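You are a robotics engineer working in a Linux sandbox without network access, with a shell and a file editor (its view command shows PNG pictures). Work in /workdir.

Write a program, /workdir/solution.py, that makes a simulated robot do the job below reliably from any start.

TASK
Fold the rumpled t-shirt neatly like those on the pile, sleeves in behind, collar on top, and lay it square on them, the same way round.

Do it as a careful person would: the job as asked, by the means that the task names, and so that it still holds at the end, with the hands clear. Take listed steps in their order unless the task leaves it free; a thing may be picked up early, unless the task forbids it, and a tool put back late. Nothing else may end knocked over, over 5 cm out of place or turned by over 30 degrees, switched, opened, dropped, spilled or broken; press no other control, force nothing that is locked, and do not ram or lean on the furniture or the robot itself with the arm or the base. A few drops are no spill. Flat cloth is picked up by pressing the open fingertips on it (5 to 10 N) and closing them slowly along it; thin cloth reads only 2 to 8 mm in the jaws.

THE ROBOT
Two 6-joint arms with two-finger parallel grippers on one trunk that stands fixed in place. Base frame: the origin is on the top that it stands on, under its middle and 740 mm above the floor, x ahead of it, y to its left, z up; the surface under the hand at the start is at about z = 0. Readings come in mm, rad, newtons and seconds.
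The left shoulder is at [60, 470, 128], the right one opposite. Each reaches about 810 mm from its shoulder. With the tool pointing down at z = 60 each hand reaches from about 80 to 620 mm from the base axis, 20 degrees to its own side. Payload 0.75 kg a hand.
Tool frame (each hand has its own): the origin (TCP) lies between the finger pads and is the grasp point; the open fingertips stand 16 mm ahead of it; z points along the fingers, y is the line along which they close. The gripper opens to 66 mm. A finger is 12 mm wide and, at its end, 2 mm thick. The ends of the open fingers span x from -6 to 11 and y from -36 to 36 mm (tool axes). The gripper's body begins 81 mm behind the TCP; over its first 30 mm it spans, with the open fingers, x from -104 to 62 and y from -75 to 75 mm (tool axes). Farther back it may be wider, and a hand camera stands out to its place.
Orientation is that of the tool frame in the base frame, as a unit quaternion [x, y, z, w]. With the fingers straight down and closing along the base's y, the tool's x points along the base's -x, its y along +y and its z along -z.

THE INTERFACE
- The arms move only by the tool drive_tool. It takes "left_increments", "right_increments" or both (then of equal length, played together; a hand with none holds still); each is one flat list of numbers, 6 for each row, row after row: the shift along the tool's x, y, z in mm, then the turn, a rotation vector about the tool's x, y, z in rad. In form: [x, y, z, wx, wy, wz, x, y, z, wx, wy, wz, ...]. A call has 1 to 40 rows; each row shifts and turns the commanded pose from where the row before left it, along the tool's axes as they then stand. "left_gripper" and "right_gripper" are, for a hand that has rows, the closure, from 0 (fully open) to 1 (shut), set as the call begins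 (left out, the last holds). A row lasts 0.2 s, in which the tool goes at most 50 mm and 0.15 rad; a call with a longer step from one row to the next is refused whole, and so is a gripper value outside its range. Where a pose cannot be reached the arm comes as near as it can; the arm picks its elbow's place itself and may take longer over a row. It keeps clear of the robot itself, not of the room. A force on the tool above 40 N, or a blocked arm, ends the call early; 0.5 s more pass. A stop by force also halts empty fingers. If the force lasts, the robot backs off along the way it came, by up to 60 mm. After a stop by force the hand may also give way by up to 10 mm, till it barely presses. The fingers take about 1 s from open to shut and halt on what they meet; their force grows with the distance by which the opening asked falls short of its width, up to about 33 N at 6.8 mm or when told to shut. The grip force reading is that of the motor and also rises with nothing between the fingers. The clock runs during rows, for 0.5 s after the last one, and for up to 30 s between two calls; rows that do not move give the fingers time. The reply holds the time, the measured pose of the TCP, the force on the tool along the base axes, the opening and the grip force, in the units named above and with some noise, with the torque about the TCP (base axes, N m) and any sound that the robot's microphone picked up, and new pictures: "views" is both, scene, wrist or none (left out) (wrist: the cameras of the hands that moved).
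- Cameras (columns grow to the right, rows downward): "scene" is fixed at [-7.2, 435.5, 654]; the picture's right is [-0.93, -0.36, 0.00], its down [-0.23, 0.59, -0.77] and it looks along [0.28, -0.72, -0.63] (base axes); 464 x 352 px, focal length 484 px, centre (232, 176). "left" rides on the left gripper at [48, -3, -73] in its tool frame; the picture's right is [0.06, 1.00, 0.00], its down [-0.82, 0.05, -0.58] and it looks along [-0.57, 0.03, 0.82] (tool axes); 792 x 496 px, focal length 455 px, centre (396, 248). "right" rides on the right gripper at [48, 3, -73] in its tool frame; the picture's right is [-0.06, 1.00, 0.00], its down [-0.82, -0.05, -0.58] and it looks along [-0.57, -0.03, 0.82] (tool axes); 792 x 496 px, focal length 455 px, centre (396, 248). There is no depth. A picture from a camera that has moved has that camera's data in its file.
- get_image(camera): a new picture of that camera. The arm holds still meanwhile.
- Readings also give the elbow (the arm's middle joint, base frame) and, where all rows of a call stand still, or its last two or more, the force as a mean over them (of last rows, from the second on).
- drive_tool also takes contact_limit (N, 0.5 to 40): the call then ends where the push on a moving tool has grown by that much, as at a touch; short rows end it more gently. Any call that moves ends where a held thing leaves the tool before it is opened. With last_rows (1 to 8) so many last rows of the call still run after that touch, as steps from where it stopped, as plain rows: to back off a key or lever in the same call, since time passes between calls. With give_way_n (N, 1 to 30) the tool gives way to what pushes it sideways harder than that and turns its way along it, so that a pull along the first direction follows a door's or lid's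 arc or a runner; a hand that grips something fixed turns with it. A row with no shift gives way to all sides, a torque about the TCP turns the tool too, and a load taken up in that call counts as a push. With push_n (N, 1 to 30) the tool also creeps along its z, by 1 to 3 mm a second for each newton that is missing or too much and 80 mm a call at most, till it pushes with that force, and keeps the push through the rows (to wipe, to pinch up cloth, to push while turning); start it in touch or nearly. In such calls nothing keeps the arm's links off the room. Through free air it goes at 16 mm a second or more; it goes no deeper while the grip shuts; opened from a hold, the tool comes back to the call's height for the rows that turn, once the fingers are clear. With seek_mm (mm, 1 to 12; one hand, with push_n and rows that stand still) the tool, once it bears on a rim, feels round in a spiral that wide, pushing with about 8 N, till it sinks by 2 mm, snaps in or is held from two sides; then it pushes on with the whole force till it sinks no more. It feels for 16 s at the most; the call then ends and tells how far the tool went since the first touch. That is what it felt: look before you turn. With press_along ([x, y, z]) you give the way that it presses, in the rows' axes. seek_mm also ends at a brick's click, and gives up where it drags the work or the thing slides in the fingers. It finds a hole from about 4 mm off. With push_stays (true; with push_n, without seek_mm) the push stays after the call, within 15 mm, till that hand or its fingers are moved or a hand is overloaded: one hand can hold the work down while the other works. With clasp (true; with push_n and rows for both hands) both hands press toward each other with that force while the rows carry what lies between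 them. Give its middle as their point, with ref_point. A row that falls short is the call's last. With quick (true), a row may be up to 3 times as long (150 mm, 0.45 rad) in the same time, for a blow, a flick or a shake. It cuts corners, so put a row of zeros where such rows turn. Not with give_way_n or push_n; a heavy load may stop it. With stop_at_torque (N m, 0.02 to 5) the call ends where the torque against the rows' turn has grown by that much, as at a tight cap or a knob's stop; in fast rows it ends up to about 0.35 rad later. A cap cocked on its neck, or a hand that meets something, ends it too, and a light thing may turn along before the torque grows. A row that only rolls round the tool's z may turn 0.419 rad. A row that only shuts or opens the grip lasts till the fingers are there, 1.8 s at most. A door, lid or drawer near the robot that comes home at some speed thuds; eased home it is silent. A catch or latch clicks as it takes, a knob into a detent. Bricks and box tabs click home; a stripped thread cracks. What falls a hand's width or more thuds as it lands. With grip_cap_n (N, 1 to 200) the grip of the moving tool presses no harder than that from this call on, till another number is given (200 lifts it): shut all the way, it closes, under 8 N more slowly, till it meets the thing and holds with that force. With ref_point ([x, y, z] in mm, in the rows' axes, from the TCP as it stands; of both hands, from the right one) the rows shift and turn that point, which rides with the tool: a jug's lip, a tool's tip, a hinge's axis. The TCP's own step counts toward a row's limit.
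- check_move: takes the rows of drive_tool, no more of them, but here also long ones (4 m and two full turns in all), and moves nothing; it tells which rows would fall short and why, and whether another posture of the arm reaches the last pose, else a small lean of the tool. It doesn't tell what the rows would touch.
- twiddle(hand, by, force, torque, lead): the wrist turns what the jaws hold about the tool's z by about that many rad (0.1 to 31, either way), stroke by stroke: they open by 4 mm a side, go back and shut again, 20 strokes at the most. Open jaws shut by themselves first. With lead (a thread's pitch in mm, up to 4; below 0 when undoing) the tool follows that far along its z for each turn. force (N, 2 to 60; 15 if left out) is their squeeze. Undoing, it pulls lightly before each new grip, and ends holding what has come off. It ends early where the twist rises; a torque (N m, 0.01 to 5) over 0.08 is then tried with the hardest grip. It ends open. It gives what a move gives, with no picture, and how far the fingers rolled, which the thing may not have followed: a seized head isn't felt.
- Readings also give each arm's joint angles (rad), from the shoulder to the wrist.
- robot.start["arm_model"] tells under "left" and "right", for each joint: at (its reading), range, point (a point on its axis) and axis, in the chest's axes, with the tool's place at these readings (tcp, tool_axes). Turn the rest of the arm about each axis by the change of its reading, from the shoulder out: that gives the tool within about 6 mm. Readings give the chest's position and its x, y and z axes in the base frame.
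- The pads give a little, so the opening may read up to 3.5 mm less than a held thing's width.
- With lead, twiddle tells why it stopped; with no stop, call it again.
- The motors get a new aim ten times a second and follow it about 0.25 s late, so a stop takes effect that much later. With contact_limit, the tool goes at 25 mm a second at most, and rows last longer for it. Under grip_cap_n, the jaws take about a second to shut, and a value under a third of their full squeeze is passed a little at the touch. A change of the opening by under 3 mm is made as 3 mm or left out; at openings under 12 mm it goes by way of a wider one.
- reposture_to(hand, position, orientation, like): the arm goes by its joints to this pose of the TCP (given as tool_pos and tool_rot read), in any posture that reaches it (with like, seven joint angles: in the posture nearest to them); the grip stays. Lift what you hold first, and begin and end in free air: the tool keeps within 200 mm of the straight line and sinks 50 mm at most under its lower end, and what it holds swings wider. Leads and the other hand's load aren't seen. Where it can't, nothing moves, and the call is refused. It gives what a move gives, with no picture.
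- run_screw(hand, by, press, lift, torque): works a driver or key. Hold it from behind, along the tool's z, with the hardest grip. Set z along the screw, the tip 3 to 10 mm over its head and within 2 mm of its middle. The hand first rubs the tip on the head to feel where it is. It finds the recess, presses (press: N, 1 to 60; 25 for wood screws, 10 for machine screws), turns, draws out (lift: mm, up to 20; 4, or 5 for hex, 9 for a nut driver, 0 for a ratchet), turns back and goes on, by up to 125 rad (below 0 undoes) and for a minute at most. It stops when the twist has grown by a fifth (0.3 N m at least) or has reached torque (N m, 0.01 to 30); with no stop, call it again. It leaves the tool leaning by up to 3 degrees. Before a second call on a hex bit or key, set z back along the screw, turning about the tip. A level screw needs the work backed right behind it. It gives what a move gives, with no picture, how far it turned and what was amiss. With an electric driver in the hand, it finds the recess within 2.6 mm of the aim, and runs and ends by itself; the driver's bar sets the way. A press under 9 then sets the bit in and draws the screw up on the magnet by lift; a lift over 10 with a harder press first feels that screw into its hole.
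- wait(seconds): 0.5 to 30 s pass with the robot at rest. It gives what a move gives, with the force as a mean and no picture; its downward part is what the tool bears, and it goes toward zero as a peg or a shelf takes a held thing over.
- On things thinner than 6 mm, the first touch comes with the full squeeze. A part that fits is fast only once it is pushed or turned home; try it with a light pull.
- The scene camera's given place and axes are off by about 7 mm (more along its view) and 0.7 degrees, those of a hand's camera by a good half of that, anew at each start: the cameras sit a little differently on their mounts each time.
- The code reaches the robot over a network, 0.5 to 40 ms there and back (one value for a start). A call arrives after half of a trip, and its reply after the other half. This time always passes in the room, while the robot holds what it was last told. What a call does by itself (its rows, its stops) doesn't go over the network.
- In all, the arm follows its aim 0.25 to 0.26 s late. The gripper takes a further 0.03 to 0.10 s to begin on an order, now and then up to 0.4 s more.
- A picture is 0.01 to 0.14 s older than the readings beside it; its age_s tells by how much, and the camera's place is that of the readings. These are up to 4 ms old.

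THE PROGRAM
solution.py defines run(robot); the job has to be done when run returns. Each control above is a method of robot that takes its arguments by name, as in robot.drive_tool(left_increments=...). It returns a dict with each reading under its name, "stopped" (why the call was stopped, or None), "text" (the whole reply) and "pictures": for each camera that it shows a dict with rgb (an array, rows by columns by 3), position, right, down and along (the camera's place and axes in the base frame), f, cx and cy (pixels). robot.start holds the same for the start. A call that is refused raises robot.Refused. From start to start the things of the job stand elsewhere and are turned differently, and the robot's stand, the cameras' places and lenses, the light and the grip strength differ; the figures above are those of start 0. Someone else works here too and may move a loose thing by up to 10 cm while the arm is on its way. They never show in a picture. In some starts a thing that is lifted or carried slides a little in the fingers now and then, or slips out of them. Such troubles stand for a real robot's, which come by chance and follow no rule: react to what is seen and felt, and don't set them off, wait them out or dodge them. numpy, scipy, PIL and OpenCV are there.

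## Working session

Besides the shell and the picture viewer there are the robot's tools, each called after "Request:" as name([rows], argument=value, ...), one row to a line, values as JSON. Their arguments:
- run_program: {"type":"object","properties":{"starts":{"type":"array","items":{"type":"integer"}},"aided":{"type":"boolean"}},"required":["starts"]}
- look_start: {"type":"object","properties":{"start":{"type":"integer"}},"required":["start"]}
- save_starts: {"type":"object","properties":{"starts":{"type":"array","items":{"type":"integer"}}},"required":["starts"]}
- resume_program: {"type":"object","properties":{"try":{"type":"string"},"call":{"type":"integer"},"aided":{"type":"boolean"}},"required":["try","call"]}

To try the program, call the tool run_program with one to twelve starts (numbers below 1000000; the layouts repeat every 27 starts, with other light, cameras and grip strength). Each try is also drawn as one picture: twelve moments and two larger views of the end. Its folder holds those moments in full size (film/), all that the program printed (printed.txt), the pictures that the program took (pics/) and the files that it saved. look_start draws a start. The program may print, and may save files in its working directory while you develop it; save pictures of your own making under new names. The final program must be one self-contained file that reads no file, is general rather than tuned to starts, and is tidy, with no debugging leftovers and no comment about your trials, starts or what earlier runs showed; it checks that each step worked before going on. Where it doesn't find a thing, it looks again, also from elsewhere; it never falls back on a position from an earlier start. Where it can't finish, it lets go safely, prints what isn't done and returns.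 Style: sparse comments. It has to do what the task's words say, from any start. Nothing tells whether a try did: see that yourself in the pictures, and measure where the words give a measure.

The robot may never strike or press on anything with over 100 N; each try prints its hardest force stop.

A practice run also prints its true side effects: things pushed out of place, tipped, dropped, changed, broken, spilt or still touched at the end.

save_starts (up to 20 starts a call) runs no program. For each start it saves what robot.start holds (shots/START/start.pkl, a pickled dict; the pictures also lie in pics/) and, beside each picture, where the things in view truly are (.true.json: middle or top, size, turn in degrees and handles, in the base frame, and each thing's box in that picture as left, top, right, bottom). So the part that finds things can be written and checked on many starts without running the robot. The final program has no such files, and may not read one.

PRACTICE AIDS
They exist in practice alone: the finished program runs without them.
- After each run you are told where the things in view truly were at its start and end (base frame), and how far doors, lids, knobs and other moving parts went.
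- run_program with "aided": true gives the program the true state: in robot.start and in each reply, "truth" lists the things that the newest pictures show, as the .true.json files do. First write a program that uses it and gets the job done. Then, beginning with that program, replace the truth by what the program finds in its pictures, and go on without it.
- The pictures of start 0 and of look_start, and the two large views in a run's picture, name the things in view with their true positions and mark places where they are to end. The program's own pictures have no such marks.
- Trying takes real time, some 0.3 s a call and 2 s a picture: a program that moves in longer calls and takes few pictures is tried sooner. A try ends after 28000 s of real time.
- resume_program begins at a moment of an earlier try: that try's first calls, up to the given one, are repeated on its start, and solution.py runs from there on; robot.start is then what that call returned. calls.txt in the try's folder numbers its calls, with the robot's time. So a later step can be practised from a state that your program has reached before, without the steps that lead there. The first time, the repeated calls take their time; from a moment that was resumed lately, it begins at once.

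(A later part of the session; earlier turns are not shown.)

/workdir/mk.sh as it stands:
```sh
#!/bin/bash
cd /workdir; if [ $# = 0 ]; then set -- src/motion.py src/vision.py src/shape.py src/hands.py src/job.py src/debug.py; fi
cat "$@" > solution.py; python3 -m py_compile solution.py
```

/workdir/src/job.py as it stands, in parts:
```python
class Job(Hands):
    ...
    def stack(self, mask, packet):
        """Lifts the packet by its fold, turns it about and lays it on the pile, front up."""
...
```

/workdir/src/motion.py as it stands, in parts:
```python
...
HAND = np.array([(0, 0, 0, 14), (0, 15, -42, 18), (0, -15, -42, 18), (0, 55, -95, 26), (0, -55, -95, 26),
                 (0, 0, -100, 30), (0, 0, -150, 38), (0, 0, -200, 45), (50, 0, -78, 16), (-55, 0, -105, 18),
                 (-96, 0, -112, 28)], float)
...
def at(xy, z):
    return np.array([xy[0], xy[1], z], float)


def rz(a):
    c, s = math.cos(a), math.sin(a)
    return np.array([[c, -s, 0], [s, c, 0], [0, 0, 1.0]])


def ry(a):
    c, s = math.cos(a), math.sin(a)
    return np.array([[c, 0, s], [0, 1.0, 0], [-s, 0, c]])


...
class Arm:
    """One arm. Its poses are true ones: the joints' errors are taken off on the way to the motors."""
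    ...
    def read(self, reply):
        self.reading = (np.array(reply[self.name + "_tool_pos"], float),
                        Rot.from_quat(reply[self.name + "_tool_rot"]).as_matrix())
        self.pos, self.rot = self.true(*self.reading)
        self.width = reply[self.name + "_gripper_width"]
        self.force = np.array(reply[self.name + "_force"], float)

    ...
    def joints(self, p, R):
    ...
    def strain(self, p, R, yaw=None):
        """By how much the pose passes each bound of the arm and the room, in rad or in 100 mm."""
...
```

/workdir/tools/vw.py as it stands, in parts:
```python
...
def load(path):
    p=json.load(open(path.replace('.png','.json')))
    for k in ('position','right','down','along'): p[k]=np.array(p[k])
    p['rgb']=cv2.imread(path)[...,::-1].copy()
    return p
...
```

```bash
cd /workdir; cat > tools/fit_base.py <<'E'
import pickle,re,collections,numpy as np
ns={}; exec(open('src/motion.py').read(),ns); globals().update(ns)
st=pickle.load(open('shots/7/start.pkl','rb')); A={n:Arm(n,st) for n in('left','right')}
d=pickle.load(open('runs/015_start7/probe.pkl','rb'))+pickle.load(open('runs/015_start11/probe.pkl','rb'))
print(collections.Counter(re.sub(r'[\d.]+','#',(re.search(r'\(row \d+: ([^;]*)',x[2]) or [0,x[2]])[1])[:60] for x in d))
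rows=[]
for n,way,t in d:
    m=re.search(r'\(row (\d+): ([^;]*)',t); a=A[n]
    k=int(m.group(1)) if m else 29
    if m and 'meet' in m.group(2) and k>5:
        p,R=way[k]; q=a.joints(p,R); w=p-200*R[:,2]-a.shoulder
        balls=p+HAND[:,:3]@R.T; base=np.hypot(np.linalg.norm(balls[:,:2]-a.shoulder[:2],axis=1),np.maximum(balls[:,2]-140,0))-HAND[:,3]
        rows.append((-a.side*q[0],q[1],q[2],np.hypot(*w[:2]),w[2],np.linalg.norm(p[:2]-a.shoulder[:2]),p[2],base.min(),base.argmin(),'itself' in m.group(2),a.strain(p,R).max()))
r=np.array(rows); np.set_printoptions(suppress=True,linewidth=160); print(len(r))
miss=r[r[:,-1]<.03]; print('missed',len(miss)); print('swing q1 q2 wr wz tcp_r z base ball itself strain'); print(miss[np.argsort(miss[:,0])][::max(1,len(miss)//28)].round(2))
E
python3 tools/fit_base.py
```

```text
Counter({"the arm would meet the robot's body": 552, 'joint # at its end (# is at the shoulder)': 68, 'every row is in reach': 35, "the arm can't take that pose from this posture": 5})
509
missed 232
swing q1 q2 wr wz tcp_r z base ball itself strain
[[  0.01  -0.46   2.58 176.35 138.69  73.14 120.44  59.14   0.     0.     0.03]
 [  0.23  -0.28   2.64 185.31  91.85 149.25  65.09  95.45   8.     0.     0.  ]
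 [  0.35  -0.64   2.75 126.91 122.48 122.28  66.99  65.87   8.     0.     0.  ]
 [  0.38  -0.47   2.95 101.28  58.37 200.1   36.52  66.35   7.     0.     0.  ]
 [  0.49  -0.3    2.64 182.67  95.53 144.59  41.06 103.71   8.     0.     0.  ]
 [  0.55  -0.88   2.93  73.01  98.   196.62  76.52  67.73   7.     0.     0.  ]
 [  0.6   -0.57   2.57 161.75 160.64 118.21  99.9   86.54   8.     0.     0.  ]
 [  0.65  -0.49   2.89 113.11  70.75 225.24  38.88  82.41   7.     0.     0.  ]
 [  0.71  -0.4    2.76 150.27  86.68 194.59  22.61  93.68   3.     0.     0.  ]
 [  0.75  -0.42   2.52 190.1  147.22 103.82  97.59  89.82   0.     0.     0.  ]
 [  0.8   -0.49   2.78 136.37  95.25 153.51  28.47  70.34   3.     0.     0.  ]
 [  0.85  -0.58   2.74 134.35 116.48 134.06  44.59  79.66   8.     0.     0.  ]
 [  0.87  -0.43   2.67 163.13 111.09 125.17  45.1   75.68   8.     0.     0.  ]
 [  0.92  -0.67   2.64 137.76 156.   134.16  83.96  65.8    3.     0.     0.  ]
 [  0.94  -0.71   2.61 133.15 169.85  98.13 102.67  63.53   3.     0.     0.  ]
 [  0.98  -0.5    2.79 133.49  93.23 133.74  21.29  68.21   8.     0.     0.  ]
 [  1.    -0.65   2.9  100.32  87.48 174.23  29.77  67.52  10.     0.     0.  ]
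 [  1.02  -0.67   2.71 128.58 137.71 140.16  66.04  82.29   8.     0.     0.  ]
 [  1.05  -0.14   2.54 219.24  83.94 123.74  36.35  96.17   4.     0.     0.  ]
 [  1.08  -0.45   2.77 142.27  91.11 175.89  21.87  82.66  10.     0.     0.  ]
 [  1.09  -0.37   2.51 199.6  137.7  122.71  82.37  96.77   3.     0.     0.  ]
 [  1.11  -0.05   2.52 231.18  67.49 115.73  33.26 101.73   0.     0.     0.  ]
 [  1.14  -0.35   2.62 183.67 110.09 137.6   44.76  81.65   3.     0.     0.  ]
 [  1.15  -0.44   2.78 141.03  88.54 144.71  16.47  68.6    3.     0.     0.  ]
 [  1.18  -0.69   2.75 120.77 128.92 149.91  61.28  62.72   4.     0.     0.  ]
 [  1.21  -0.21   2.48 226.36 113.86 129.44  67.16 115.44   0.     0.     0.  ]
 [  1.23  -0.54   2.64 154.87 136.6  126.98  68.22  77.73   4.     0.     0.  ]
 [  1.25  -0.06   2.41 255.05  91.08 116.22  75.98 102.22   0.     0.     0.  ]
 [  1.28  -0.74   2.62 126.7  170.36 116.21 101.43  78.26   3.     0.     0.  ]]
```

```bash
cd /workdir; cat > tools/fit_base.py <<'E'
import pickle,re,collections,numpy as np
ns={}; exec(open('src/motion.py').read(),ns); globals().update(ns)
st=pickle.load(open('shots/7/start.pkl','rb')); A={n:Arm(n,st) for n in('left','right')}
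d=pickle.load(open('runs/015_start7/probe.pkl','rb'))+pickle.load(open('runs/015_start11/probe.pkl','rb'))
def feats(a,p,R):
    q=a.joints(p,R); w=p-200*R[:,2]-a.shoulder
    b=p+HAND[:,:3]@R.T-a.shoulder; u=rz(q[0])@ry(q[1]+a.BEND)[:,2]
    up=np.linalg.norm(b-np.clip(b@u,0,300)[:,None]*u,axis=1)-HAND[:,3]
    base=np.hypot(np.linalg.norm(b[:,:2],axis=1),np.maximum(b[:,2]-12,0))-HAND[:,3]
    return [-a.side*q[0],q[2],np.linalg.norm(w),up.min(),base.min(),np.linalg.norm(p-a.shoulder),np.linalg.norm((p-a.shoulder)[:2]),q[4],p[2]]
pos=[];neg=[]
for n,way,t in d:
    m=re.search(r'\(row (\d+): ([^;]*)',t); a=A[n]; k=int(m.group(1)) if m else 29
    if m and 'meet' in m.group(2) and k>5: pos.append(feats(a,*way[k]))
    neg+=[feats(a,*way[j]) for j in range(5,k)]
pos=np.array(pos);neg=np.array(neg); np.set_printoptions(suppress=True,linewidth=160)
P=pos[pos[:,0]<1.31]; N=neg[neg[:,0]<1.31]; print(len(P),len(N)); print('swing q2 wd up base tcp3 tcp2 q4 z'); print(np.percentile(P,[0,10,25,50,75,90,98,100],axis=0).round(2)); print(np.percentile(N,[0,1,5,25],axis=0).round(2))
best=[]
for wd in range(0,260,10):
  for up in range(0,130,5):
    for base in range(0,130,5):
      for tc in (0,140,150,160,170):
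        f=lambda X:(X[:,2]<wd)|(X[:,3]<up)|(X[:,4]<base)|(X[:,5]<tc)
        best.append((f(N).sum()+40*(~f(P)).sum(),f(N).sum(),(~f(P)).sum(),wd,up,base,tc))
for b in sorted(best)[:5]: print([int(x) for x in b])
print(np.percentile(pos[pos[:,0]>1.31][:,0],[0,10,50,90]))
E
python3 tools/fit_base.py
```

```text
328 8585
swing q2 wd up base tcp3 tcp2 q4 z
[[ -0.42   1.8  106.69  22.38  15.8   67.49  67.05   0.24  12.58]
 [  0.22   2.5  155.53  47.25  43.67  81.59  79.97   0.83  25.53]
 [  0.55   2.58 176.69  59.58  56.59 123.39 116.29   1.03  43.09]
 [  0.86   2.65 203.02  78.18  75.75 143.18 129.21   1.24  73.19]
 [  1.1    2.75 224.31  93.31  92.26 167.28 143.14   1.44  98.68]
 [  1.22   2.82 245.85 107.43 107.06 184.75 166.27   1.57 113.13]
 [  1.29   2.92 275.88 124.92 118.31 226.17 206.63   1.71 135.19]
 [  1.31   2.98 420.36 239.02 280.01 323.8  251.07   1.87 401.73]]
[[ -0.63   0.98 113.13  27.61  24.16  65.28  64.84   0.17  12.58]
 [  0.14   1.32 152.94  53.99  49.76  90.17  83.11   0.41  16.47]
 [  0.39   1.72 186.16  76.05  73.12 122.44 113.63   0.73  24.03]
 [  0.74   2.16 239.77 118.01 118.34 182.14 167.24   1.05  62.51]]
[2290, 2090, 5, 0, 0, 110, 160]
[2290, 2090, 5, 0, 5, 110, 160]
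[2290, 2090, 5, 0, 10, 110, 160]
[2290, 2090, 5, 0, 15, 110, 160]
[2290, 2090, 5, 0, 20, 110, 160]
[1.31039377 1.33624564 1.35538607 1.37974277]
```

```bash
cd /workdir; cat > tools/fit_base2.py <<'E'
import pickle,re,numpy as np
from scipy import optimize
ns={}; exec(open('src/motion.py').read(),ns); globals().update(ns)
st=pickle.load(open('shots/7/start.pkl','rb')); A={n:Arm(n,st) for n in('left','right')}
d=pickle.load(open('runs/015_start7/probe.pkl','rb'))+pickle.load(open('runs/015_start11/probe.pkl','rb'))
S=[];Y=[]
for n,way,t in d:
    m=re.search(r'\(row (\d+): ([^;]*)',t); a=A[n]; k=int(m.group(1)) if m else 29
    for j,y in [(k,1)]*bool(m and 'meet' in m.group(2) and k>5)+[(j,0) for j in range(max(5,k-5),k)]:
        p,R=way[j]; q=a.joints(p,R)
        if -a.side*q[0]<1.3: S.append((p-at(a.shoulder,0),R,a.side,q)); Y.append(y)
Y=np.array(Y); P=np.array([s[0] for s in S]); RR=np.array([s[1] for s in S]); side=np.array([s[2] for s in S]); Q=np.array([s[3] for s in S])
B=P[:,None]+np.einsum('nij,kj->nki',RR,HAND[:,:3]); B[...,1]*=-side[:,None]
def clear(x,kind):
    r=HAND[:,3]*x[4]
    if kind=='box': return (np.linalg.norm(np.maximum(np.stack([B[...,0]-x[0],B[...,1]-x[1],B[...,2]-x[2]],-1),0),axis=2)-r).min(1)-x[3]
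    if kind=='cyl': return (np.hypot(np.maximum(np.hypot(B[...,0],B[...,1])-x[0],0),np.maximum(B[...,2]-x[2],0))-r).min(1)-x[3]
    if kind=='axis':
        z=RR[:,:,2]; pts=P[:,None]-np.linspace(x[1],200,12)[None,:,None]*z[:,None]
        return np.hypot(np.maximum(np.hypot(pts[...,0],pts[...,1])-x[0],0),np.maximum(pts[...,2]-x[2],0)).min(1)-x[3]
for kind in('box','cyl','axis'):
    f=lambda x:np.log1p(np.exp(np.clip((2*Y-1)*clear(x,kind)/3,-30,30))).sum()
    r=optimize.differential_evolution(f,[(0,150),(-20,150),(20,300),(0,140),(0,1.5)],maxiter=25,popsize=8,seed=0)
    c=clear(r.x,kind); print(kind,r.x.round(1),round(r.fun),np.percentile(c[Y==1],[1,10,50,90,99]).round())
E
python3 tools/fit_base2.py
```

```text
box [48.6 60.7 54.1 49.3  0.8] 759 [-19. -12.  -0.   8.  34.]
cyl [69.8  7.2 48.6 56.7  0.7] 791 [-23. -11.   0.   9.  35.]
axis [ 53.6  42.9  60.6 100.7   0.6] 800 [-23. -11.  -2.  14.  34.]
```

```bash
cd /workdir && ls && ls runs | tail -30 && cat mk.sh && wc -l src/*.py && cat src/motion.py
```

```text
__pycache__
exp
mk.sh
pics
runs
shots
solution.py
src
src_011
start0
tools
view
011_start0
011_start1
011_start10
011_start11
011_start12
011_start14
011_start3
011_start4
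011_start5
011_start7
011_start8
011_start9
012_start11
012_start7
013_start11
013_start7
014_start0
014_start1
014_start10
014_start11
014_start2
014_start3
014_start4
014_start5
014_start6
014_start7
014_start8
014_start9
015_start11
015_start7
#!/bin/bash
cd /workdir; if [ $# = 0 ]; then set -- src/motion.py src/vision.py src/shape.py src/hands.py src/job.py src/debug.py; fi
cat "$@" > solution.py; python3 -m py_compile solution.py
   65 src/debug.py
  193 src/hands.py
  212 src/job.py
  270 src/motion.py
   89 src/shape.py
  261 src/vision.py
 1090 total
import itertools
import math

import cv2
import numpy as np
from scipy import ndimage, optimize
from scipy.spatial.transform import Rotation as Rot

UP = np.array([0.0, 0.0, 1.0])
TIP = 16.0
QUARTER = math.pi / 2
# The hand as balls in the tool's frame: x, y, z and radius.
HAND = np.array([(0, 0, 0, 14), (0, 15, -42, 18), (0, -15, -42, 18), (0, 55, -95, 26), (0, -55, -95, 26),
                 (0, 0, -100, 30), (0, 0, -150, 38), (0, 0, -200, 45), (50, 0, -78, 16), (-55, 0, -105, 18),
                 (-96, 0, -112, 28)], float)


class Trouble(Exception):
    pass


def unit(v):
    v = np.asarray(v, float)
    return v / (np.linalg.norm(v) + 1e-12)


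def wrap(a):
    return (a + math.pi) % (2 * math.pi) - math.pi


def heading(v):
    return math.atan2(v[1], v[0])


def ray(a):
    return np.array([math.cos(a), math.sin(a)])


def at(xy, z):
    return np.array([xy[0], xy[1], z], float)


def rz(a):
    c, s = math.cos(a), math.sin(a)
    return np.array([[c, -s, 0], [s, c, 0], [0, 0, 1.0]])


def ry(a):
    c, s = math.cos(a), math.sin(a)
    return np.array([[c, 0, s], [0, 1.0, 0], [-s, 0, c]])


def tilt(lean, toward):
    """The turn that makes downward fingers point toward a heading."""
    return rz(toward) @ ry(-lean) @ rz(-toward)


def tool_axes(yaw, lean=0.0, toward=0.0):
    """Fingers down, closing across the heading yaw, then leant."""
    return rz(toward) @ ry(-lean) @ rz(yaw - toward) * (-1, 1, -1)


def pose_of(mark):
    """A mark holds the fingertips' place, the hand's yaw, and its lean as a vector in the table's plane."""
    R = tool_axes(mark[3], math.hypot(mark[4], mark[5]), heading(mark[4:]))
    return mark[:3] - TIP * R[:, 2], R


def mark(xy, z, yaw=0.0, lean=(0.0, 0.0)):
    return np.array([xy[0], xy[1], z, yaw, *lean], float)


class Arm:
    """One arm. Its poses are true ones: the joints' errors are taken off on the way to the motors."""

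    BEND = 0.196
    SWING = 1.3

    def __init__(self, name, start):
        model = start["arm_model"][name]
        points = np.array(model["point"], float)
        self.name = name
        self.side = 1.0 if points[1, 1] > 0 else -1.0
        self.shoulder = points[1] + np.array(start["chest position"], float)
        self.upper = np.linalg.norm(points[3] - points[1])
        self.fore = np.linalg.norm(points[5] - points[3])
        self.hand = np.linalg.norm(np.array(model["tcp"]) - points[5])
        self.limits = np.array(model["range"], float)[[0, 1, 3, 4, 5, 6]]
        self.error = np.zeros(12)
        self.fingers = None
        self.wall, self.pile = 1e3, None
        self.closure = 0.0
        self.read(start)
        self.sync()

    def read(self, reply):
        self.reading = (np.array(reply[self.name + "_tool_pos"], float),
                        Rot.from_quat(reply[self.name + "_tool_rot"]).as_matrix())
        self.pos, self.rot = self.true(*self.reading)
        self.width = reply[self.name + "_gripper_width"]
        self.force = np.array(reply[self.name + "_force"], float)

    def sync(self):
        self.p, self.R = self.pos.copy(), self.rot.copy()

    def correct(self, error):
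        sent = self.motor(self.p, self.R)
        self.error = np.array(error)
        self.p, self.R = self.true(*sent)
        self.pos, self.rot = self.true(*self.reading)

    def true(self, p, R):
        return self.pose(self.joints(p, R) + self.error[:6])

    def motor(self, p, R):
        return self.pose(self.joints(p, R) - self.error[:6])

    def bearing(self, p):
        return heading(np.asarray(p)[:2] - self.shoulder[:2])

    def joints(self, p, R):
        w = p - self.hand * R[:, 2] - self.shoulder
        a, b = self.upper, self.fore
        d = np.clip(np.linalg.norm(w), 50, a + b - 1e-3)
        first = math.atan2(math.hypot(w[0], w[1]), w[2]) - math.acos((a * a + d * d - b * b) / (2 * a * d))
        elbow = math.pi - math.acos((a * a + b * b - d * d) / (2 * a * b))
        M = (rz(heading(w)) @ ry(first + elbow)).T @ R
        return np.array([heading(w), first - self.BEND, elbow + self.BEND, math.atan2(M[1, 2], M[0, 2]),
                         math.acos(np.clip(M[2, 2], -1, 1)), math.atan2(M[2, 1], -M[2, 0])])

    def pose(self, q):
        first, pitch = q[1] + self.BEND, q[1] + q[2]
        R = rz(q[0]) @ ry(pitch) @ rz(q[3]) @ ry(q[4]) @ rz(q[5])
        w = rz(q[0]) @ (self.upper * ry(first)[:, 2] + self.fore * ry(pitch)[:, 2])
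        return self.shoulder + w + self.hand * R[:, 2], R

    def strain(self, p, R, yaw=None):
        """By how much the pose passes each bound of the arm and the room, in rad or in 100 mm."""
        q = self.joints(p, R) - self.error[:6]
        if yaw is not None:
            q[5] = q[0] - yaw + wrap(q[5] - q[0] + yaw)
        balls, size = p + HAND[:, :3] @ R.T, HAND[:, 3]
        low = balls[:, 2] - size
        floor = self.pile.top * np.clip(1 - self.pile.outside(balls[:, :2]) / 40, 0, 1) if self.pile else 0.0
        base = np.hypot(np.linalg.norm(balls[:, :2] - self.shoulder[:2], axis=1), np.maximum(balls[:, 2] - 140, 0))
        room = [np.linalg.norm(p - self.hand * R[:, 2] - self.shoulder) - (self.upper + self.fore - 16),
                (balls[:, 0] + size).max() - (self.wall - 14), (floor + 6 - low)[1:].max(),
                (62 + size - base).max(), (42 + size - np.linalg.norm(balls[:, :2], axis=1)).max()]
        return np.maximum(np.r_[np.array(room) / 100, self.limits[:, 0] + 0.1 - q, q - self.limits[:, 1] + 0.1,
                                0.3 - q[4], abs(q[3]) - 1.4, 4 * (-self.side * q[0] - self.SWING)], 0)

    def reaches(self, p, R):
        return self.strain(np.asarray(p, float), R).max() < 0.03

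    def mark(self):
        z, bearing = self.R[:, 2], self.bearing(self.p)
        lean = math.acos(np.clip(-z[2], -1, 1))
        yaw = heading(-(tilt(-lean, heading(z)) @ self.R)[:, 0])
        roll = bearing - self.joints(self.p, self.R)[5]
        return np.r_[self.p + TIP * z, roll + wrap(yaw - roll), lean * unit(z[:2])]

    def swing(self, start, end):
        """Poses along a straight line in the joints."""
        q0, q1 = self.joints(*start), self.joints(*end)
        return [self.pose(q0 + (q1 - q0) * share) for share in np.linspace(0, 1, 13)]


def gap(one, other):
    """The free room between two hands, given by their poses."""
    a, b = (p + HAND[:, :3] @ R.T for p, R in (one, other))
    return (np.linalg.norm(a[:, None] - b, axis=2) - HAND[:, 3, None] - HAND[:, 3]).min()


def settle(wanted, before=None, level=False):
    """The marks nearest to the wanted ones that the arms can hold together, and what the changes cost.

    Only yaw and lean are changed. With level, both fingertips of a hand are kept equally high."""
    arms = list(wanted)

    def marks(x):
        return {arm: wanted[arm] + np.r_[0, 0, 0, change] for arm, change in zip(arms, x.reshape(-1, 3))}

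    def faults(x):
        poses = {arm: (*pose_of(m), m[3]) for arm, m in marks(x).items()}
        near = [max(0.0, 14 - gap(*(pose[:2] for pose in poses.values()))) / 100] if len(arms) > 1 else []
        return np.concatenate([arm.strain(*pose) for arm, pose in poses.items()] + [near])

    def misfit(x, weight):
        slant = [4.0 * level * m[4:] @ ray(m[3] + QUARTER) for m in marks(x).values()]
        return np.r_[x * np.tile((1.0 + level, 1, 1), len(arms)), slant, 0.5 * (x - start), weight * faults(x)]

    x = start = np.zeros(3 * len(arms)) if before is None else before
    for weight in (15, 40, 100):
        fit = optimize.least_squares(misfit, x + 0.01, method="lm", ftol=3e-3, xtol=3e-3, max_nfev=20 * len(x), args=(weight,))
        x = fit.x
        if faults(x).max() < 0.025:
            return marks(x), x, fit.cost
    raise Trouble(" and ".join(f"the {arm.name} hand cannot get to {np.round(wanted[arm][:3])}" for arm in arms))


def resample(path, shares):
    """Poses at the given (fractional) indices of a list of poses."""
    out = []
    for s in shares:
        i = min(int(s), len(path) - 2)
        (p0, R0), (p1, R1) = path[i], path[i + 1]
        turn = Rot.from_matrix(R0.T @ R1).as_rotvec()
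        out.append((p0 + (p1 - p0) * (s - i), R0 @ Rot.from_rotvec(turn * (s - i)).as_matrix()))
    return out


def rows_of(path):
    rows = []
    for (p0, R0), (p1, R1) in zip(path, path[1:]):
        rows += [*(R0.T @ (p1 - p0)), *Rot.from_matrix(R0.T @ R1).as_rotvec()]
    return [round(float(v), 5) for v in rows]


class Rig:
    def __init__(self, robot):
        self.robot = robot
        self.left, self.right = Arm("left", robot.start), Arm("right", robot.start)
        self.last = robot.start

    def take(self, reply):
        self.last = reply
        for arm in (self.left, self.right):
            arm.read(reply)
        return reply

    def move(self, paths, step=40.0, turn=0.135, rest=0, grip=None, touch=False, **options):
        """Leads each arm through its poses; all arms start and end together. True if it got there."""
        paths = {arm: [(arm.p, arm.R)] + [(np.asarray(p, float), R) for p, R in way] for arm, way in paths.items()}
        n = max(len(way) for way in paths.values()) - 1
        even = {arm: resample(way, np.linspace(0, len(way) - 1, n + 1)) for arm, way in paths.items()}
        cost = np.zeros(n)
        for way in even.values():
            for i, ((p0, R0), (p1, R1)) in enumerate(zip(way, way[1:])):
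                angle = Rot.from_matrix(R0.T @ R1).magnitude()
                cost[i] = max(cost[i], np.linalg.norm(p1 - p0) / step, angle / turn, 1e-6)
        clock = np.concatenate([[0], np.cumsum(cost)])
        shares = np.interp(np.linspace(0, clock[-1], int(math.ceil(clock[-1])) + 1), clock, np.arange(n + 1))
        return self.play({arm: resample(way, shares) + [way[-1]] * rest for arm, way in even.items()},
                         grip, touch, **options)

    def play(self, paths, grip=None, touch=False, **options):
        """Plays paths of one pose a row; the first pose of each is where the arm was last sent."""
        count = len(next(iter(paths.values()))) - 1
        for first in range(0, count, 40):
            call = dict(options)
            if first + 40 < count:
                call.pop("views", None)
            for arm, way in paths.items():
                call[arm.name + "_increments"] = rows_of([arm.motor(*pose) for pose in way[first:first + 41]])
                closure = grip.get(arm) if isinstance(grip, dict) else grip
                if closure is not None and first == 0:
                    call[arm.name + "_gripper"] = arm.closure = float(closure)
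            reply = self.take(self.robot.drive_tool(**call))
            short = bool(reply["stopped"]) or any("out of reach" in key for key in reply)
            for arm, way in paths.items():
                arm.p, arm.R = way[min(first + 40, count)]
                astray = np.linalg.norm(arm.p - arm.pos) > 14 or Rot.from_matrix(arm.R.T @ arm.rot).magnitude() > 0.05
                if short or "push_n" in options or (astray and not touch):
                    arm.sync()
            if short:
                return False
        return True

    def hold(self, arms, rows=1, grip=None, **options):
        return self.play({arm: [(arm.p, arm.R)] * (rows + 1) for arm in arms}, grip, True, **options)
```

```bash
cd /workdir && cat src/vision.py src/shape.py
```

```text
CELL = 2.0
ORIGIN = np.array([-40.0, -560.0])
SHAPE = (345, 610)
GRID = np.stack(np.meshgrid(*[ORIGIN[k] + CELL * np.arange(SHAPE[k]) for k in (0, 1)], indexing="ij"), -1)


def disc(radius):
    return cv2.getStructuringElement(cv2.MORPH_ELLIPSE, (2 * int(radius) + 1,) * 2)


def grown(mask, radius):
    change = cv2.dilate if radius > 0 else cv2.erode
    return change(mask.astype(np.uint8), disc(abs(radius))) > 0


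def blobs(mask, least=1):
    """The connected parts of a mask, the largest first."""
    _, labels, stats, _ = cv2.connectedComponentsWithStats(mask.astype(np.uint8))
    areas = stats[1:, cv2.CC_STAT_AREA]
    return [labels == k + 1 for k in np.argsort(-areas) if areas[k] >= least]


def outline(mask):
    contour = max(cv2.findContours(mask.astype(np.uint8), cv2.RETR_EXTERNAL, cv2.CHAIN_APPROX_NONE)[0], key=len)
    return ORIGIN + CELL * contour[:, 0, ::-1]


def filled(points):
    mask = np.zeros(SHAPE, np.uint8)
    cells = (np.asarray(points) - ORIGIN) / CELL
    cv2.fillPoly(mask, [np.round(cells[:, ::-1] * 16).astype(np.int32)], 1, shift=4)
    return mask > 0


def sample(field, points):
    cells = (np.asarray(points, float) - ORIGIN) / CELL
    return ndimage.map_coordinates(field.astype(np.float32), np.moveaxis(np.atleast_2d(cells), -1, 0),
                                   order=1, mode="nearest")


def depth_in(mask):
    """Distance from the mask's edge in mm, positive inside."""
    inside, outside = (cv2.distanceTransform(m.astype(np.uint8), cv2.DIST_L2, 5) for m in (mask, ~mask))
    return CELL * np.where(mask, inside - 0.5, 0.5 - outside)


class View:
    """A picture with its camera, its pixels sorted into table, cloth and print."""

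    def __init__(self, picture, arm=None):
        self.rgb = np.ascontiguousarray(picture["rgb"])
        self.f, self.centre = picture["f"], np.array([picture["cx"], picture["cy"]], float)
        self.told = (np.array(picture["position"], float),
                     np.column_stack([picture["right"], picture["down"], picture["along"]]).astype(float))
        self.arm = arm
        if arm:
            p, R = arm.reading
            self.q = arm.joints(p, R)
            self.mount = (R.T @ (self.told[0] - p), R.T @ self.told[1])
        self.aim(arm.error if arm else np.zeros(6))
        self.sort()

    def aim(self, error):
        shift, turn = error[-6:-3], Rot.from_rotvec(error[-3:]).as_matrix()
        if self.arm:
            p, R = self.arm.pose(self.q + error[:6])
            self.place, self.axes = p + R @ (self.mount[0] + shift), R @ turn @ self.mount[1]
        else:
            self.place, self.axes = self.told[0] + shift, turn @ self.told[1]

    def sort(self):
        r, g, b = np.moveaxis(np.log(cv2.GaussianBlur(self.rgb.astype(np.float32), (0, 0), 1.0) + 6), -1, 0)
        warm, green, light = r - b, g - (r + b) / 2, np.exp(np.maximum(np.maximum(r, g), b))
        free = ~self.arm.fingers if self.arm and self.arm.fingers is not None else np.ones(r.shape, bool)
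        self.cloth = free & (warm > 0.55) & (r - g > 0.12) & (green > -0.08) & (light > 62)
        vivid = free & ((green > 0.3) & (warm < 0.2) | (green < -0.3) & (warm < 0.7)) & (light > 70)
        self.print = grown(grown(vivid, -2), 2)
        self.table = free & (warm < -0.12) & (light > 45) & ~self.print

    def pixels(self, points):
        d = (np.asarray(points, float) - self.place) @ self.axes
        return self.centre + self.f * d[..., :2] / np.maximum(d[..., 2:], 1e-3)

    def ground(self, pixels, z=0.0):
        pixels = np.asarray(pixels, float)
        d = np.concatenate([(pixels - self.centre) / self.f, np.ones(pixels.shape[:-1] + (1,))], -1) @ self.axes.T
        return (self.place + d * ((z - self.place[2]) / d[..., 2:]))[..., :2]

    def plan(self, image, z=0.0):
        """The image as it would lie on the level z, on the grid."""
        lens = np.array([[self.f, 0, self.centre[0] - 0.5], [0, self.f, self.centre[1] - 0.5], [0, 0, 1]])
        cells = np.column_stack([[0, CELL, 0], [CELL, 0, 0], at(ORIGIN, z) - self.place])
        out = cv2.warpPerspective(image.astype(np.float32), lens @ self.axes.T @ cells, SHAPE[::-1],
                                  flags=cv2.INTER_LINEAR | cv2.WARP_INVERSE_MAP)
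        return out > 0.5 if image.dtype == bool else out

    def specks(self):
        """Marks on the table: rows of x, y, pixel column, pixel row and colour."""
        bare = grown(grown(self.table, 5), -9) & ~grown(ndimage.binary_fill_holes(grown(self.cloth, 6)), 2)
        weight = self.plan(bare).astype(np.float32)
        blur = max(0.5, 0.3 * CELL * self.f / self.place[2])
        tone = np.log(self.plan(cv2.GaussianBlur(self.rgb, (0, 0), blur)) + 8) * weight[..., None]
        fine, coarse = (cv2.GaussianBlur(tone, (0, 0), s) / (cv2.GaussianBlur(weight, (0, 0), s)[..., None] + 1e-4)
                        for s in (0.8, 3.0))
        detail = (fine - coarse) * weight[..., None]
        size = np.linalg.norm(detail, axis=2)
        grain = cv2.GaussianBlur(np.minimum(size, 0.06), (0, 0), 9) / (cv2.GaussianBlur(weight, (0, 0), 9) + 1e-4)
        peaks = (size == ndimage.maximum_filter(size, 5)) & (size > np.maximum(4 * grain, 0.04)) & grown(weight, -2)
        found = []
        for i, j in sorted(zip(*np.nonzero(peaks[3:-3, 3:-3])), key=lambda c: -size[c[0] + 3, c[1] + 3]):
            colour, peak = unit(detail[i + 3, j + 3]), size[i + 3, j + 3]
            spot = np.maximum(detail[i:i + 7, j:j + 7] @ colour / peak - 0.4, 0)
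            if max(spot[[0, -1]].max(), spot[:, [0, -1]].max()) < 0.1:
                xy = ORIGIN + CELL * (np.array([i, j]) + ndimage.center_of_mass(spot))
                found.append([*xy, *self.pixels(at(xy, 0)), *colour])
        return np.array(found[:60]).reshape(-1, 7)


def same_specks(a, b):
    """Index pairs of the specks that a small shift and turn lay on each other."""
    za, zb = a[:, 0] + 1j * a[:, 1], b[:, 0] + 1j * b[:, 1]
    i, j = np.nonzero((np.abs(za[:, None] - zb) < 95) & (a[:, 4:] @ b[:, 4:].T > 0.85))
    best = np.zeros(len(i), bool)
    for k in range(len(i)):
        da, db = za[i] - za[i[k]], zb[j] - zb[j[k]]
        turns = db[k:] / (da[k:] + 1e-9)
        turns = turns[(np.abs(da[k:]) > 30) & (np.abs(da[k:]) < 250) & (np.abs(turns - 1) < 0.2)]
        if len(turns):
            fits = np.abs(turns[:, None] * da - db) < 2.5 + 0.015 * np.abs(da)
            best = max(best, fits[np.argmax(fits.sum(1))], key=np.sum)
    i, j = i[best], j[best]
    return (i, j) if min(len(set(i)), len(set(j))) >= 6 else (i[:0], j[:0])


def calibrate(views, arms):
    """Finds the errors of the joints and cameras that make the views agree; returns the agreeing specks of each arm."""
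    marks = [view.specks() for view in views]
    links = [(m, n, marks[m][i, 2:4], marks[n][j, 2:4]) for m in range(len(views)) for n in range(m)
             for i, j in [same_specks(marks[m], marks[n])] if len(i)]
    if not links:
        return [0] * len(arms)
    hand = np.r_[np.radians([1, 0.7, 0.7, 2.5, 2, 2]), [3.0] * 3, np.radians([0.35] * 3)]
    spread = np.r_[hand, hand, [5.0] * 3, np.radians([0.5] * 3)]
    part = {arms[0]: slice(0, 12), arms[1]: slice(12, 24), None: slice(24, 30)}

    def gaps(x):
        for view in views:
            view.aim((x * spread)[part[view.arm]])
        return np.concatenate([views[m].ground(a) - views[n].ground(b) for m, n, a, b in links])

    def misfit(x, scale):
        apart = gaps(x)
        square = (apart ** 2).sum(1, keepdims=True) + 1e-9
        return np.r_[(apart * np.sqrt(np.log1p(square / scale ** 2) / square)).ravel(), x]

    x = np.zeros(30)
    for scale in (12.0, 4.0, 1.5):
        x = optimize.least_squares(misfit, x, args=(scale,), max_nfev=12).x
    agree = np.linalg.norm(gaps(x), axis=1) < 3
    for arm in arms:
        arm.correct((x * spread)[part[arm]])
    return [int((agree & np.concatenate([[arm in (views[m].arm, views[n].arm)] * len(a) for m, n, a, _ in links])).sum())
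            for arm in arms]


def find_fingers(views):
    """The pixels of a hand's camera that its open fingers hide."""
    light = np.max([cv2.GaussianBlur(view.rgb[..., 2], (0, 0), 2) for view in views], axis=0)
    hidden = ~np.any([view.table & (view.rgb[..., 2] > 70) for view in views], axis=0) & (light < 110)
    hidden[:hidden.shape[0] // 6] = False
    return grown(grown(grown(hidden, -3), 18), -11)


def footprint(views, z=4.0, wall=1e3):
    """Where all views that see the level z see cloth, and where none sees anything."""
    cloth = np.any([view.plan(view.cloth | view.print, z) for view in views], axis=0)
    table = np.any([view.plan(view.table, z) for view in views], axis=0)
    mask = grown(grown(cloth & ~table & (GRID[..., 0] < wall), 2), -2)
    return grown(grown(ndimage.binary_fill_holes(mask), -1), 1), ~cloth & ~table


def find_wall(views):
    """How far ahead the table ends."""
    table = np.any([view.plan(view.table) for view in views], axis=0)
    return float(np.percentile(np.where(table, GRID[..., 0], 0).max(0)[130:480], 40))


class Slab:
    """A flat rectangle: its middle, the heading of its collar end, its length, width and height."""

    def __init__(self, centre, yaw, length, width, top=0.0):
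        self.centre, self.yaw, self.length, self.width, self.top = np.array(centre), yaw, length, width, top

    def place(self, along, across=0.0):
        return self.centre + along * ray(self.yaw) + across * ray(self.yaw + QUARTER)

    def local(self, points):
        return (np.asarray(points) - self.centre) @ rz(self.yaw)[:2, :2]

    def outside(self, points):
        return np.linalg.norm(np.maximum(np.abs(self.local(points)) - (self.length / 2, self.width / 2), 0), axis=-1)

    def corners(self, margin=0.0):
        return np.array([self.place(a * (self.length / 2 + margin), b * (self.width / 2 + margin))
                         for a, b in ((1, 1), (1, -1), (-1, -1), (-1, 1))])


def fit_slab(mask, seed, yaw):
    """The rectangle that the edges of the mask around the seed follow."""
    slab = Slab(seed, yaw, 120.0, 120.0)
    steps = np.arange(0.0, 220.0)

    def reach(starts, way):
        inside = sample(mask, np.array(starts)[:, None] + steps[:, None] * ray(slab.yaw + way)) > 0.5
        return np.argmin(inside, axis=1)

    for _ in range(4):
        along = np.linspace(-0.38, 0.3, 25) * slab.length
        left, right = (reach([slab.place(a) for a in along], way) for way in (QUARTER, -QUARTER))
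        pairs = [(i, j) for i in range(25) for j in range(i + 8, 25)]
        slope = np.median([(edge[j] - edge[i]) / (along[j] - along[i]) for edge in (left, -right) for i, j in pairs])
        starts = [slab.place(0, c) for c in np.linspace(-0.35, 0.35, 25) * slab.width]
        ahead, behind = np.percentile(reach(starts, 0), 85), np.percentile(reach(starts, math.pi), 70)
        left, right = np.median(left - slope * along), np.median(right + slope * along)
        slab = Slab(slab.place((ahead - behind) / 2, (left - right) / 2), slab.yaw + math.atan(slope),
                    ahead + behind, left + right)
    return slab


def find_pile(views, wall, near=None):
    """The top shirt of the pile, found by its print, whose parallax also gives its height."""
    def marks(z):
        seen = np.sum([view.plan(view.print, z) for view in views], axis=0) * (GRID[..., 0] < wall - 10)
        return seen if near is None else seen * (np.linalg.norm(GRID - near, axis=2) < 230)

    parts = blobs(grown(grown(marks(40.0) > 0, 14), -14), 600)
    if not parts:
        return None
    area = grown(parts[0], 12)
    levels = np.arange(10.0, 96.0, 3.0)
    top = float(levels[np.argmax([(marks(z)[area] ** 2).sum() / marks(z)[area].sum() for z in levels])])
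    points = GRID[(marks(top) > 0) & area]
    seed, (a, b), angle = cv2.minAreaRect(points.astype(np.float32))
    yaw = math.radians(angle) + (QUARTER if a > b else 0.0)
    mask = footprint(views, top, wall)[0] | filled(cv2.convexHull(points.astype(np.float32))[:, 0])
    slab = fit_slab(mask, seed, yaw)
    if slab.local(seed)[0] > 0:
        slab = fit_slab(mask, seed, yaw + math.pi)
    slab.yaw, slab.top = wrap(slab.yaw), top
    return slab


def tip_toward(mask, score, inset=18.0):
    """A grip point just inside the outline's best-scoring point, and the heading in which that tip points."""
    edge = outline(mask)
    tip = edge[np.argmax(ndimage.gaussian_filter1d(score(edge), 2, mode="wrap"))]
    points = GRID[mask]
    way = unit(tip - points[np.linalg.norm(points - tip, axis=1) < 45].mean(0))
    return tip - inset * way, heading(way)


# Half of a flat t-shirt as (across, along from the hem): hem, armpit, cuff's corners, shoulder, collar's corner.
HALF = np.array([(155, 0), (160, 250), (195, 240), (235, 318), (135, 378), (57, 425)], float)
PATTERN = np.vstack([[(0, 0)], HALF, [(0, 410)], HALF[::-1] * (-1, 1)])
HEM, ARMPIT, UNDERARM, CUFF, SHOULDER, COLLAR, NECK = range(1, 8)


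def normal(v):
    """The vector turned a quarter to the right."""
    return np.array([v[1], -v[0]])


def along_edges(corners, count):
    shares = (np.arange(count) / count)[None, :, None]
    return (corners[:, None] * (1 - shares) + np.roll(corners, -1, 0)[:, None] * shares).reshape(-1, 2)


def distance_to(points, corners):
    edges = np.roll(corners, -1, 0) - corners
    d = points[:, None] - corners
    share = np.clip((d * edges).sum(2) / ((edges ** 2).sum(1) + 1e-9), 0, 1)
    return np.linalg.norm(d - share[..., None] * edges, axis=2).min(1)


class Shirt:
    """The pattern laid on an outline, first as it is, then bent to follow it."""

    def __init__(self, mask):
        depth, edge, middle = depth_in(mask), outline(mask)[::5], GRID[mask].mean(0)
        self.mask = mask
        self.cover = mask.sum() * CELL ** 2 / cv2.contourArea(PATTERN.astype(np.float32))

        def placed(pose):
            return pose[:2] + (PATTERN - (0, 205)) @ rz(math.pi / 2 - pose[2])[:2, :2]

        def gaps(corners):
            return np.r_[sample(depth, along_edges(corners, 6)), distance_to(edge, corners)]

        starts = sorted(([*middle, a] for a in np.arange(0, 6.28, 0.2)),
                        key=lambda pose: np.abs(gaps(placed(np.array(pose)))).mean())
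        rigid = min((optimize.least_squares(lambda pose: gaps(placed(pose)), start, loss="soft_l1", f_scale=5,
                                            x_scale=(1, 1, 0.005), max_nfev=15) for start in starts[:3]),
                    key=lambda fit: fit.cost)
        self.ideal = placed(rigid.x)

        def bent(x):
            shift = x.reshape(-1, 2)
            return np.r_[gaps(self.ideal + shift), 0.1 * x, 0.3 * (shift - np.roll(shift, 1, 0)).ravel()]

        x = optimize.least_squares(bent, np.zeros(PATTERN.size), loss="soft_l1", f_scale=5, max_nfev=15).x
        self.corners = self.ideal + x.reshape(-1, 2)
        self.misfit = float(np.sqrt((gaps(self.corners) ** 2).mean()))
        self.strain = np.linalg.norm(x.reshape(-1, 2), axis=1)
        self.hem = (self.corners[HEM] + self.corners[-HEM]) / 2
        self.top = (self.corners[COLLAR] + self.corners[-COLLAR]) / 2
        self.axis = unit(self.top - self.hem)
        self.length = float(np.linalg.norm(self.top - self.hem))

    def width(self, k):
        return float(np.linalg.norm(self.corners[k] - self.corners[-k]))


def find_sides(mask):
    """Side seams in the outline, the best first: hem corner, cuff's corner, heading of the seam, outward way."""
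    edge = outline(mask)
    hull = np.sort(cv2.convexHull(edge.astype(np.float32), returnPoints=False).ravel())
    found = []
    for first, last in zip(hull, np.r_[hull[1:], hull[0] + len(edge)]):
        for start, end, way in ((first, last, 1), (last, first, -1)):
            run = edge[np.arange(start - 60 * way, end + 90 * way, way) % len(edge)]
            bay = run[60:-89]
            if len(bay) < 40:
                continue
            chord = unit(bay[-1] - bay[0])
            depth = np.abs((bay - bay[0]) @ normal(chord))
            notch = int(np.argmax(depth))
            seam = unit(bay[notch] - bay[0])
            out = normal(seam) * np.sign(normal(seam) @ chord)
            before = run[:60 + notch // 2]
            hem = before[np.argmax(before @ (0.8 * out - seam))]
            after = run[60 + notch:]
            cuff = after[np.argmax(after @ (out + 0.35 * seam))]
            length, sleeve = np.linalg.norm(bay[notch] - hem), cuff - bay[notch]
            crooked = np.abs((bay[:notch + 1] - hem) @ normal(unit(bay[notch] - hem))).max()
            error = np.array([(length - 250) / 45, (sleeve @ out - 70) / 35, (sleeve @ seam - 60) / 45, crooked / 25])
            if depth[notch] > 10 and np.abs(error).max() < 1:
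                found.append((np.linalg.norm(error), hem, cuff, unit(bay[notch] - hem), out))
    return [side[1:] for side in sorted(found, key=lambda side: side[0])]
```

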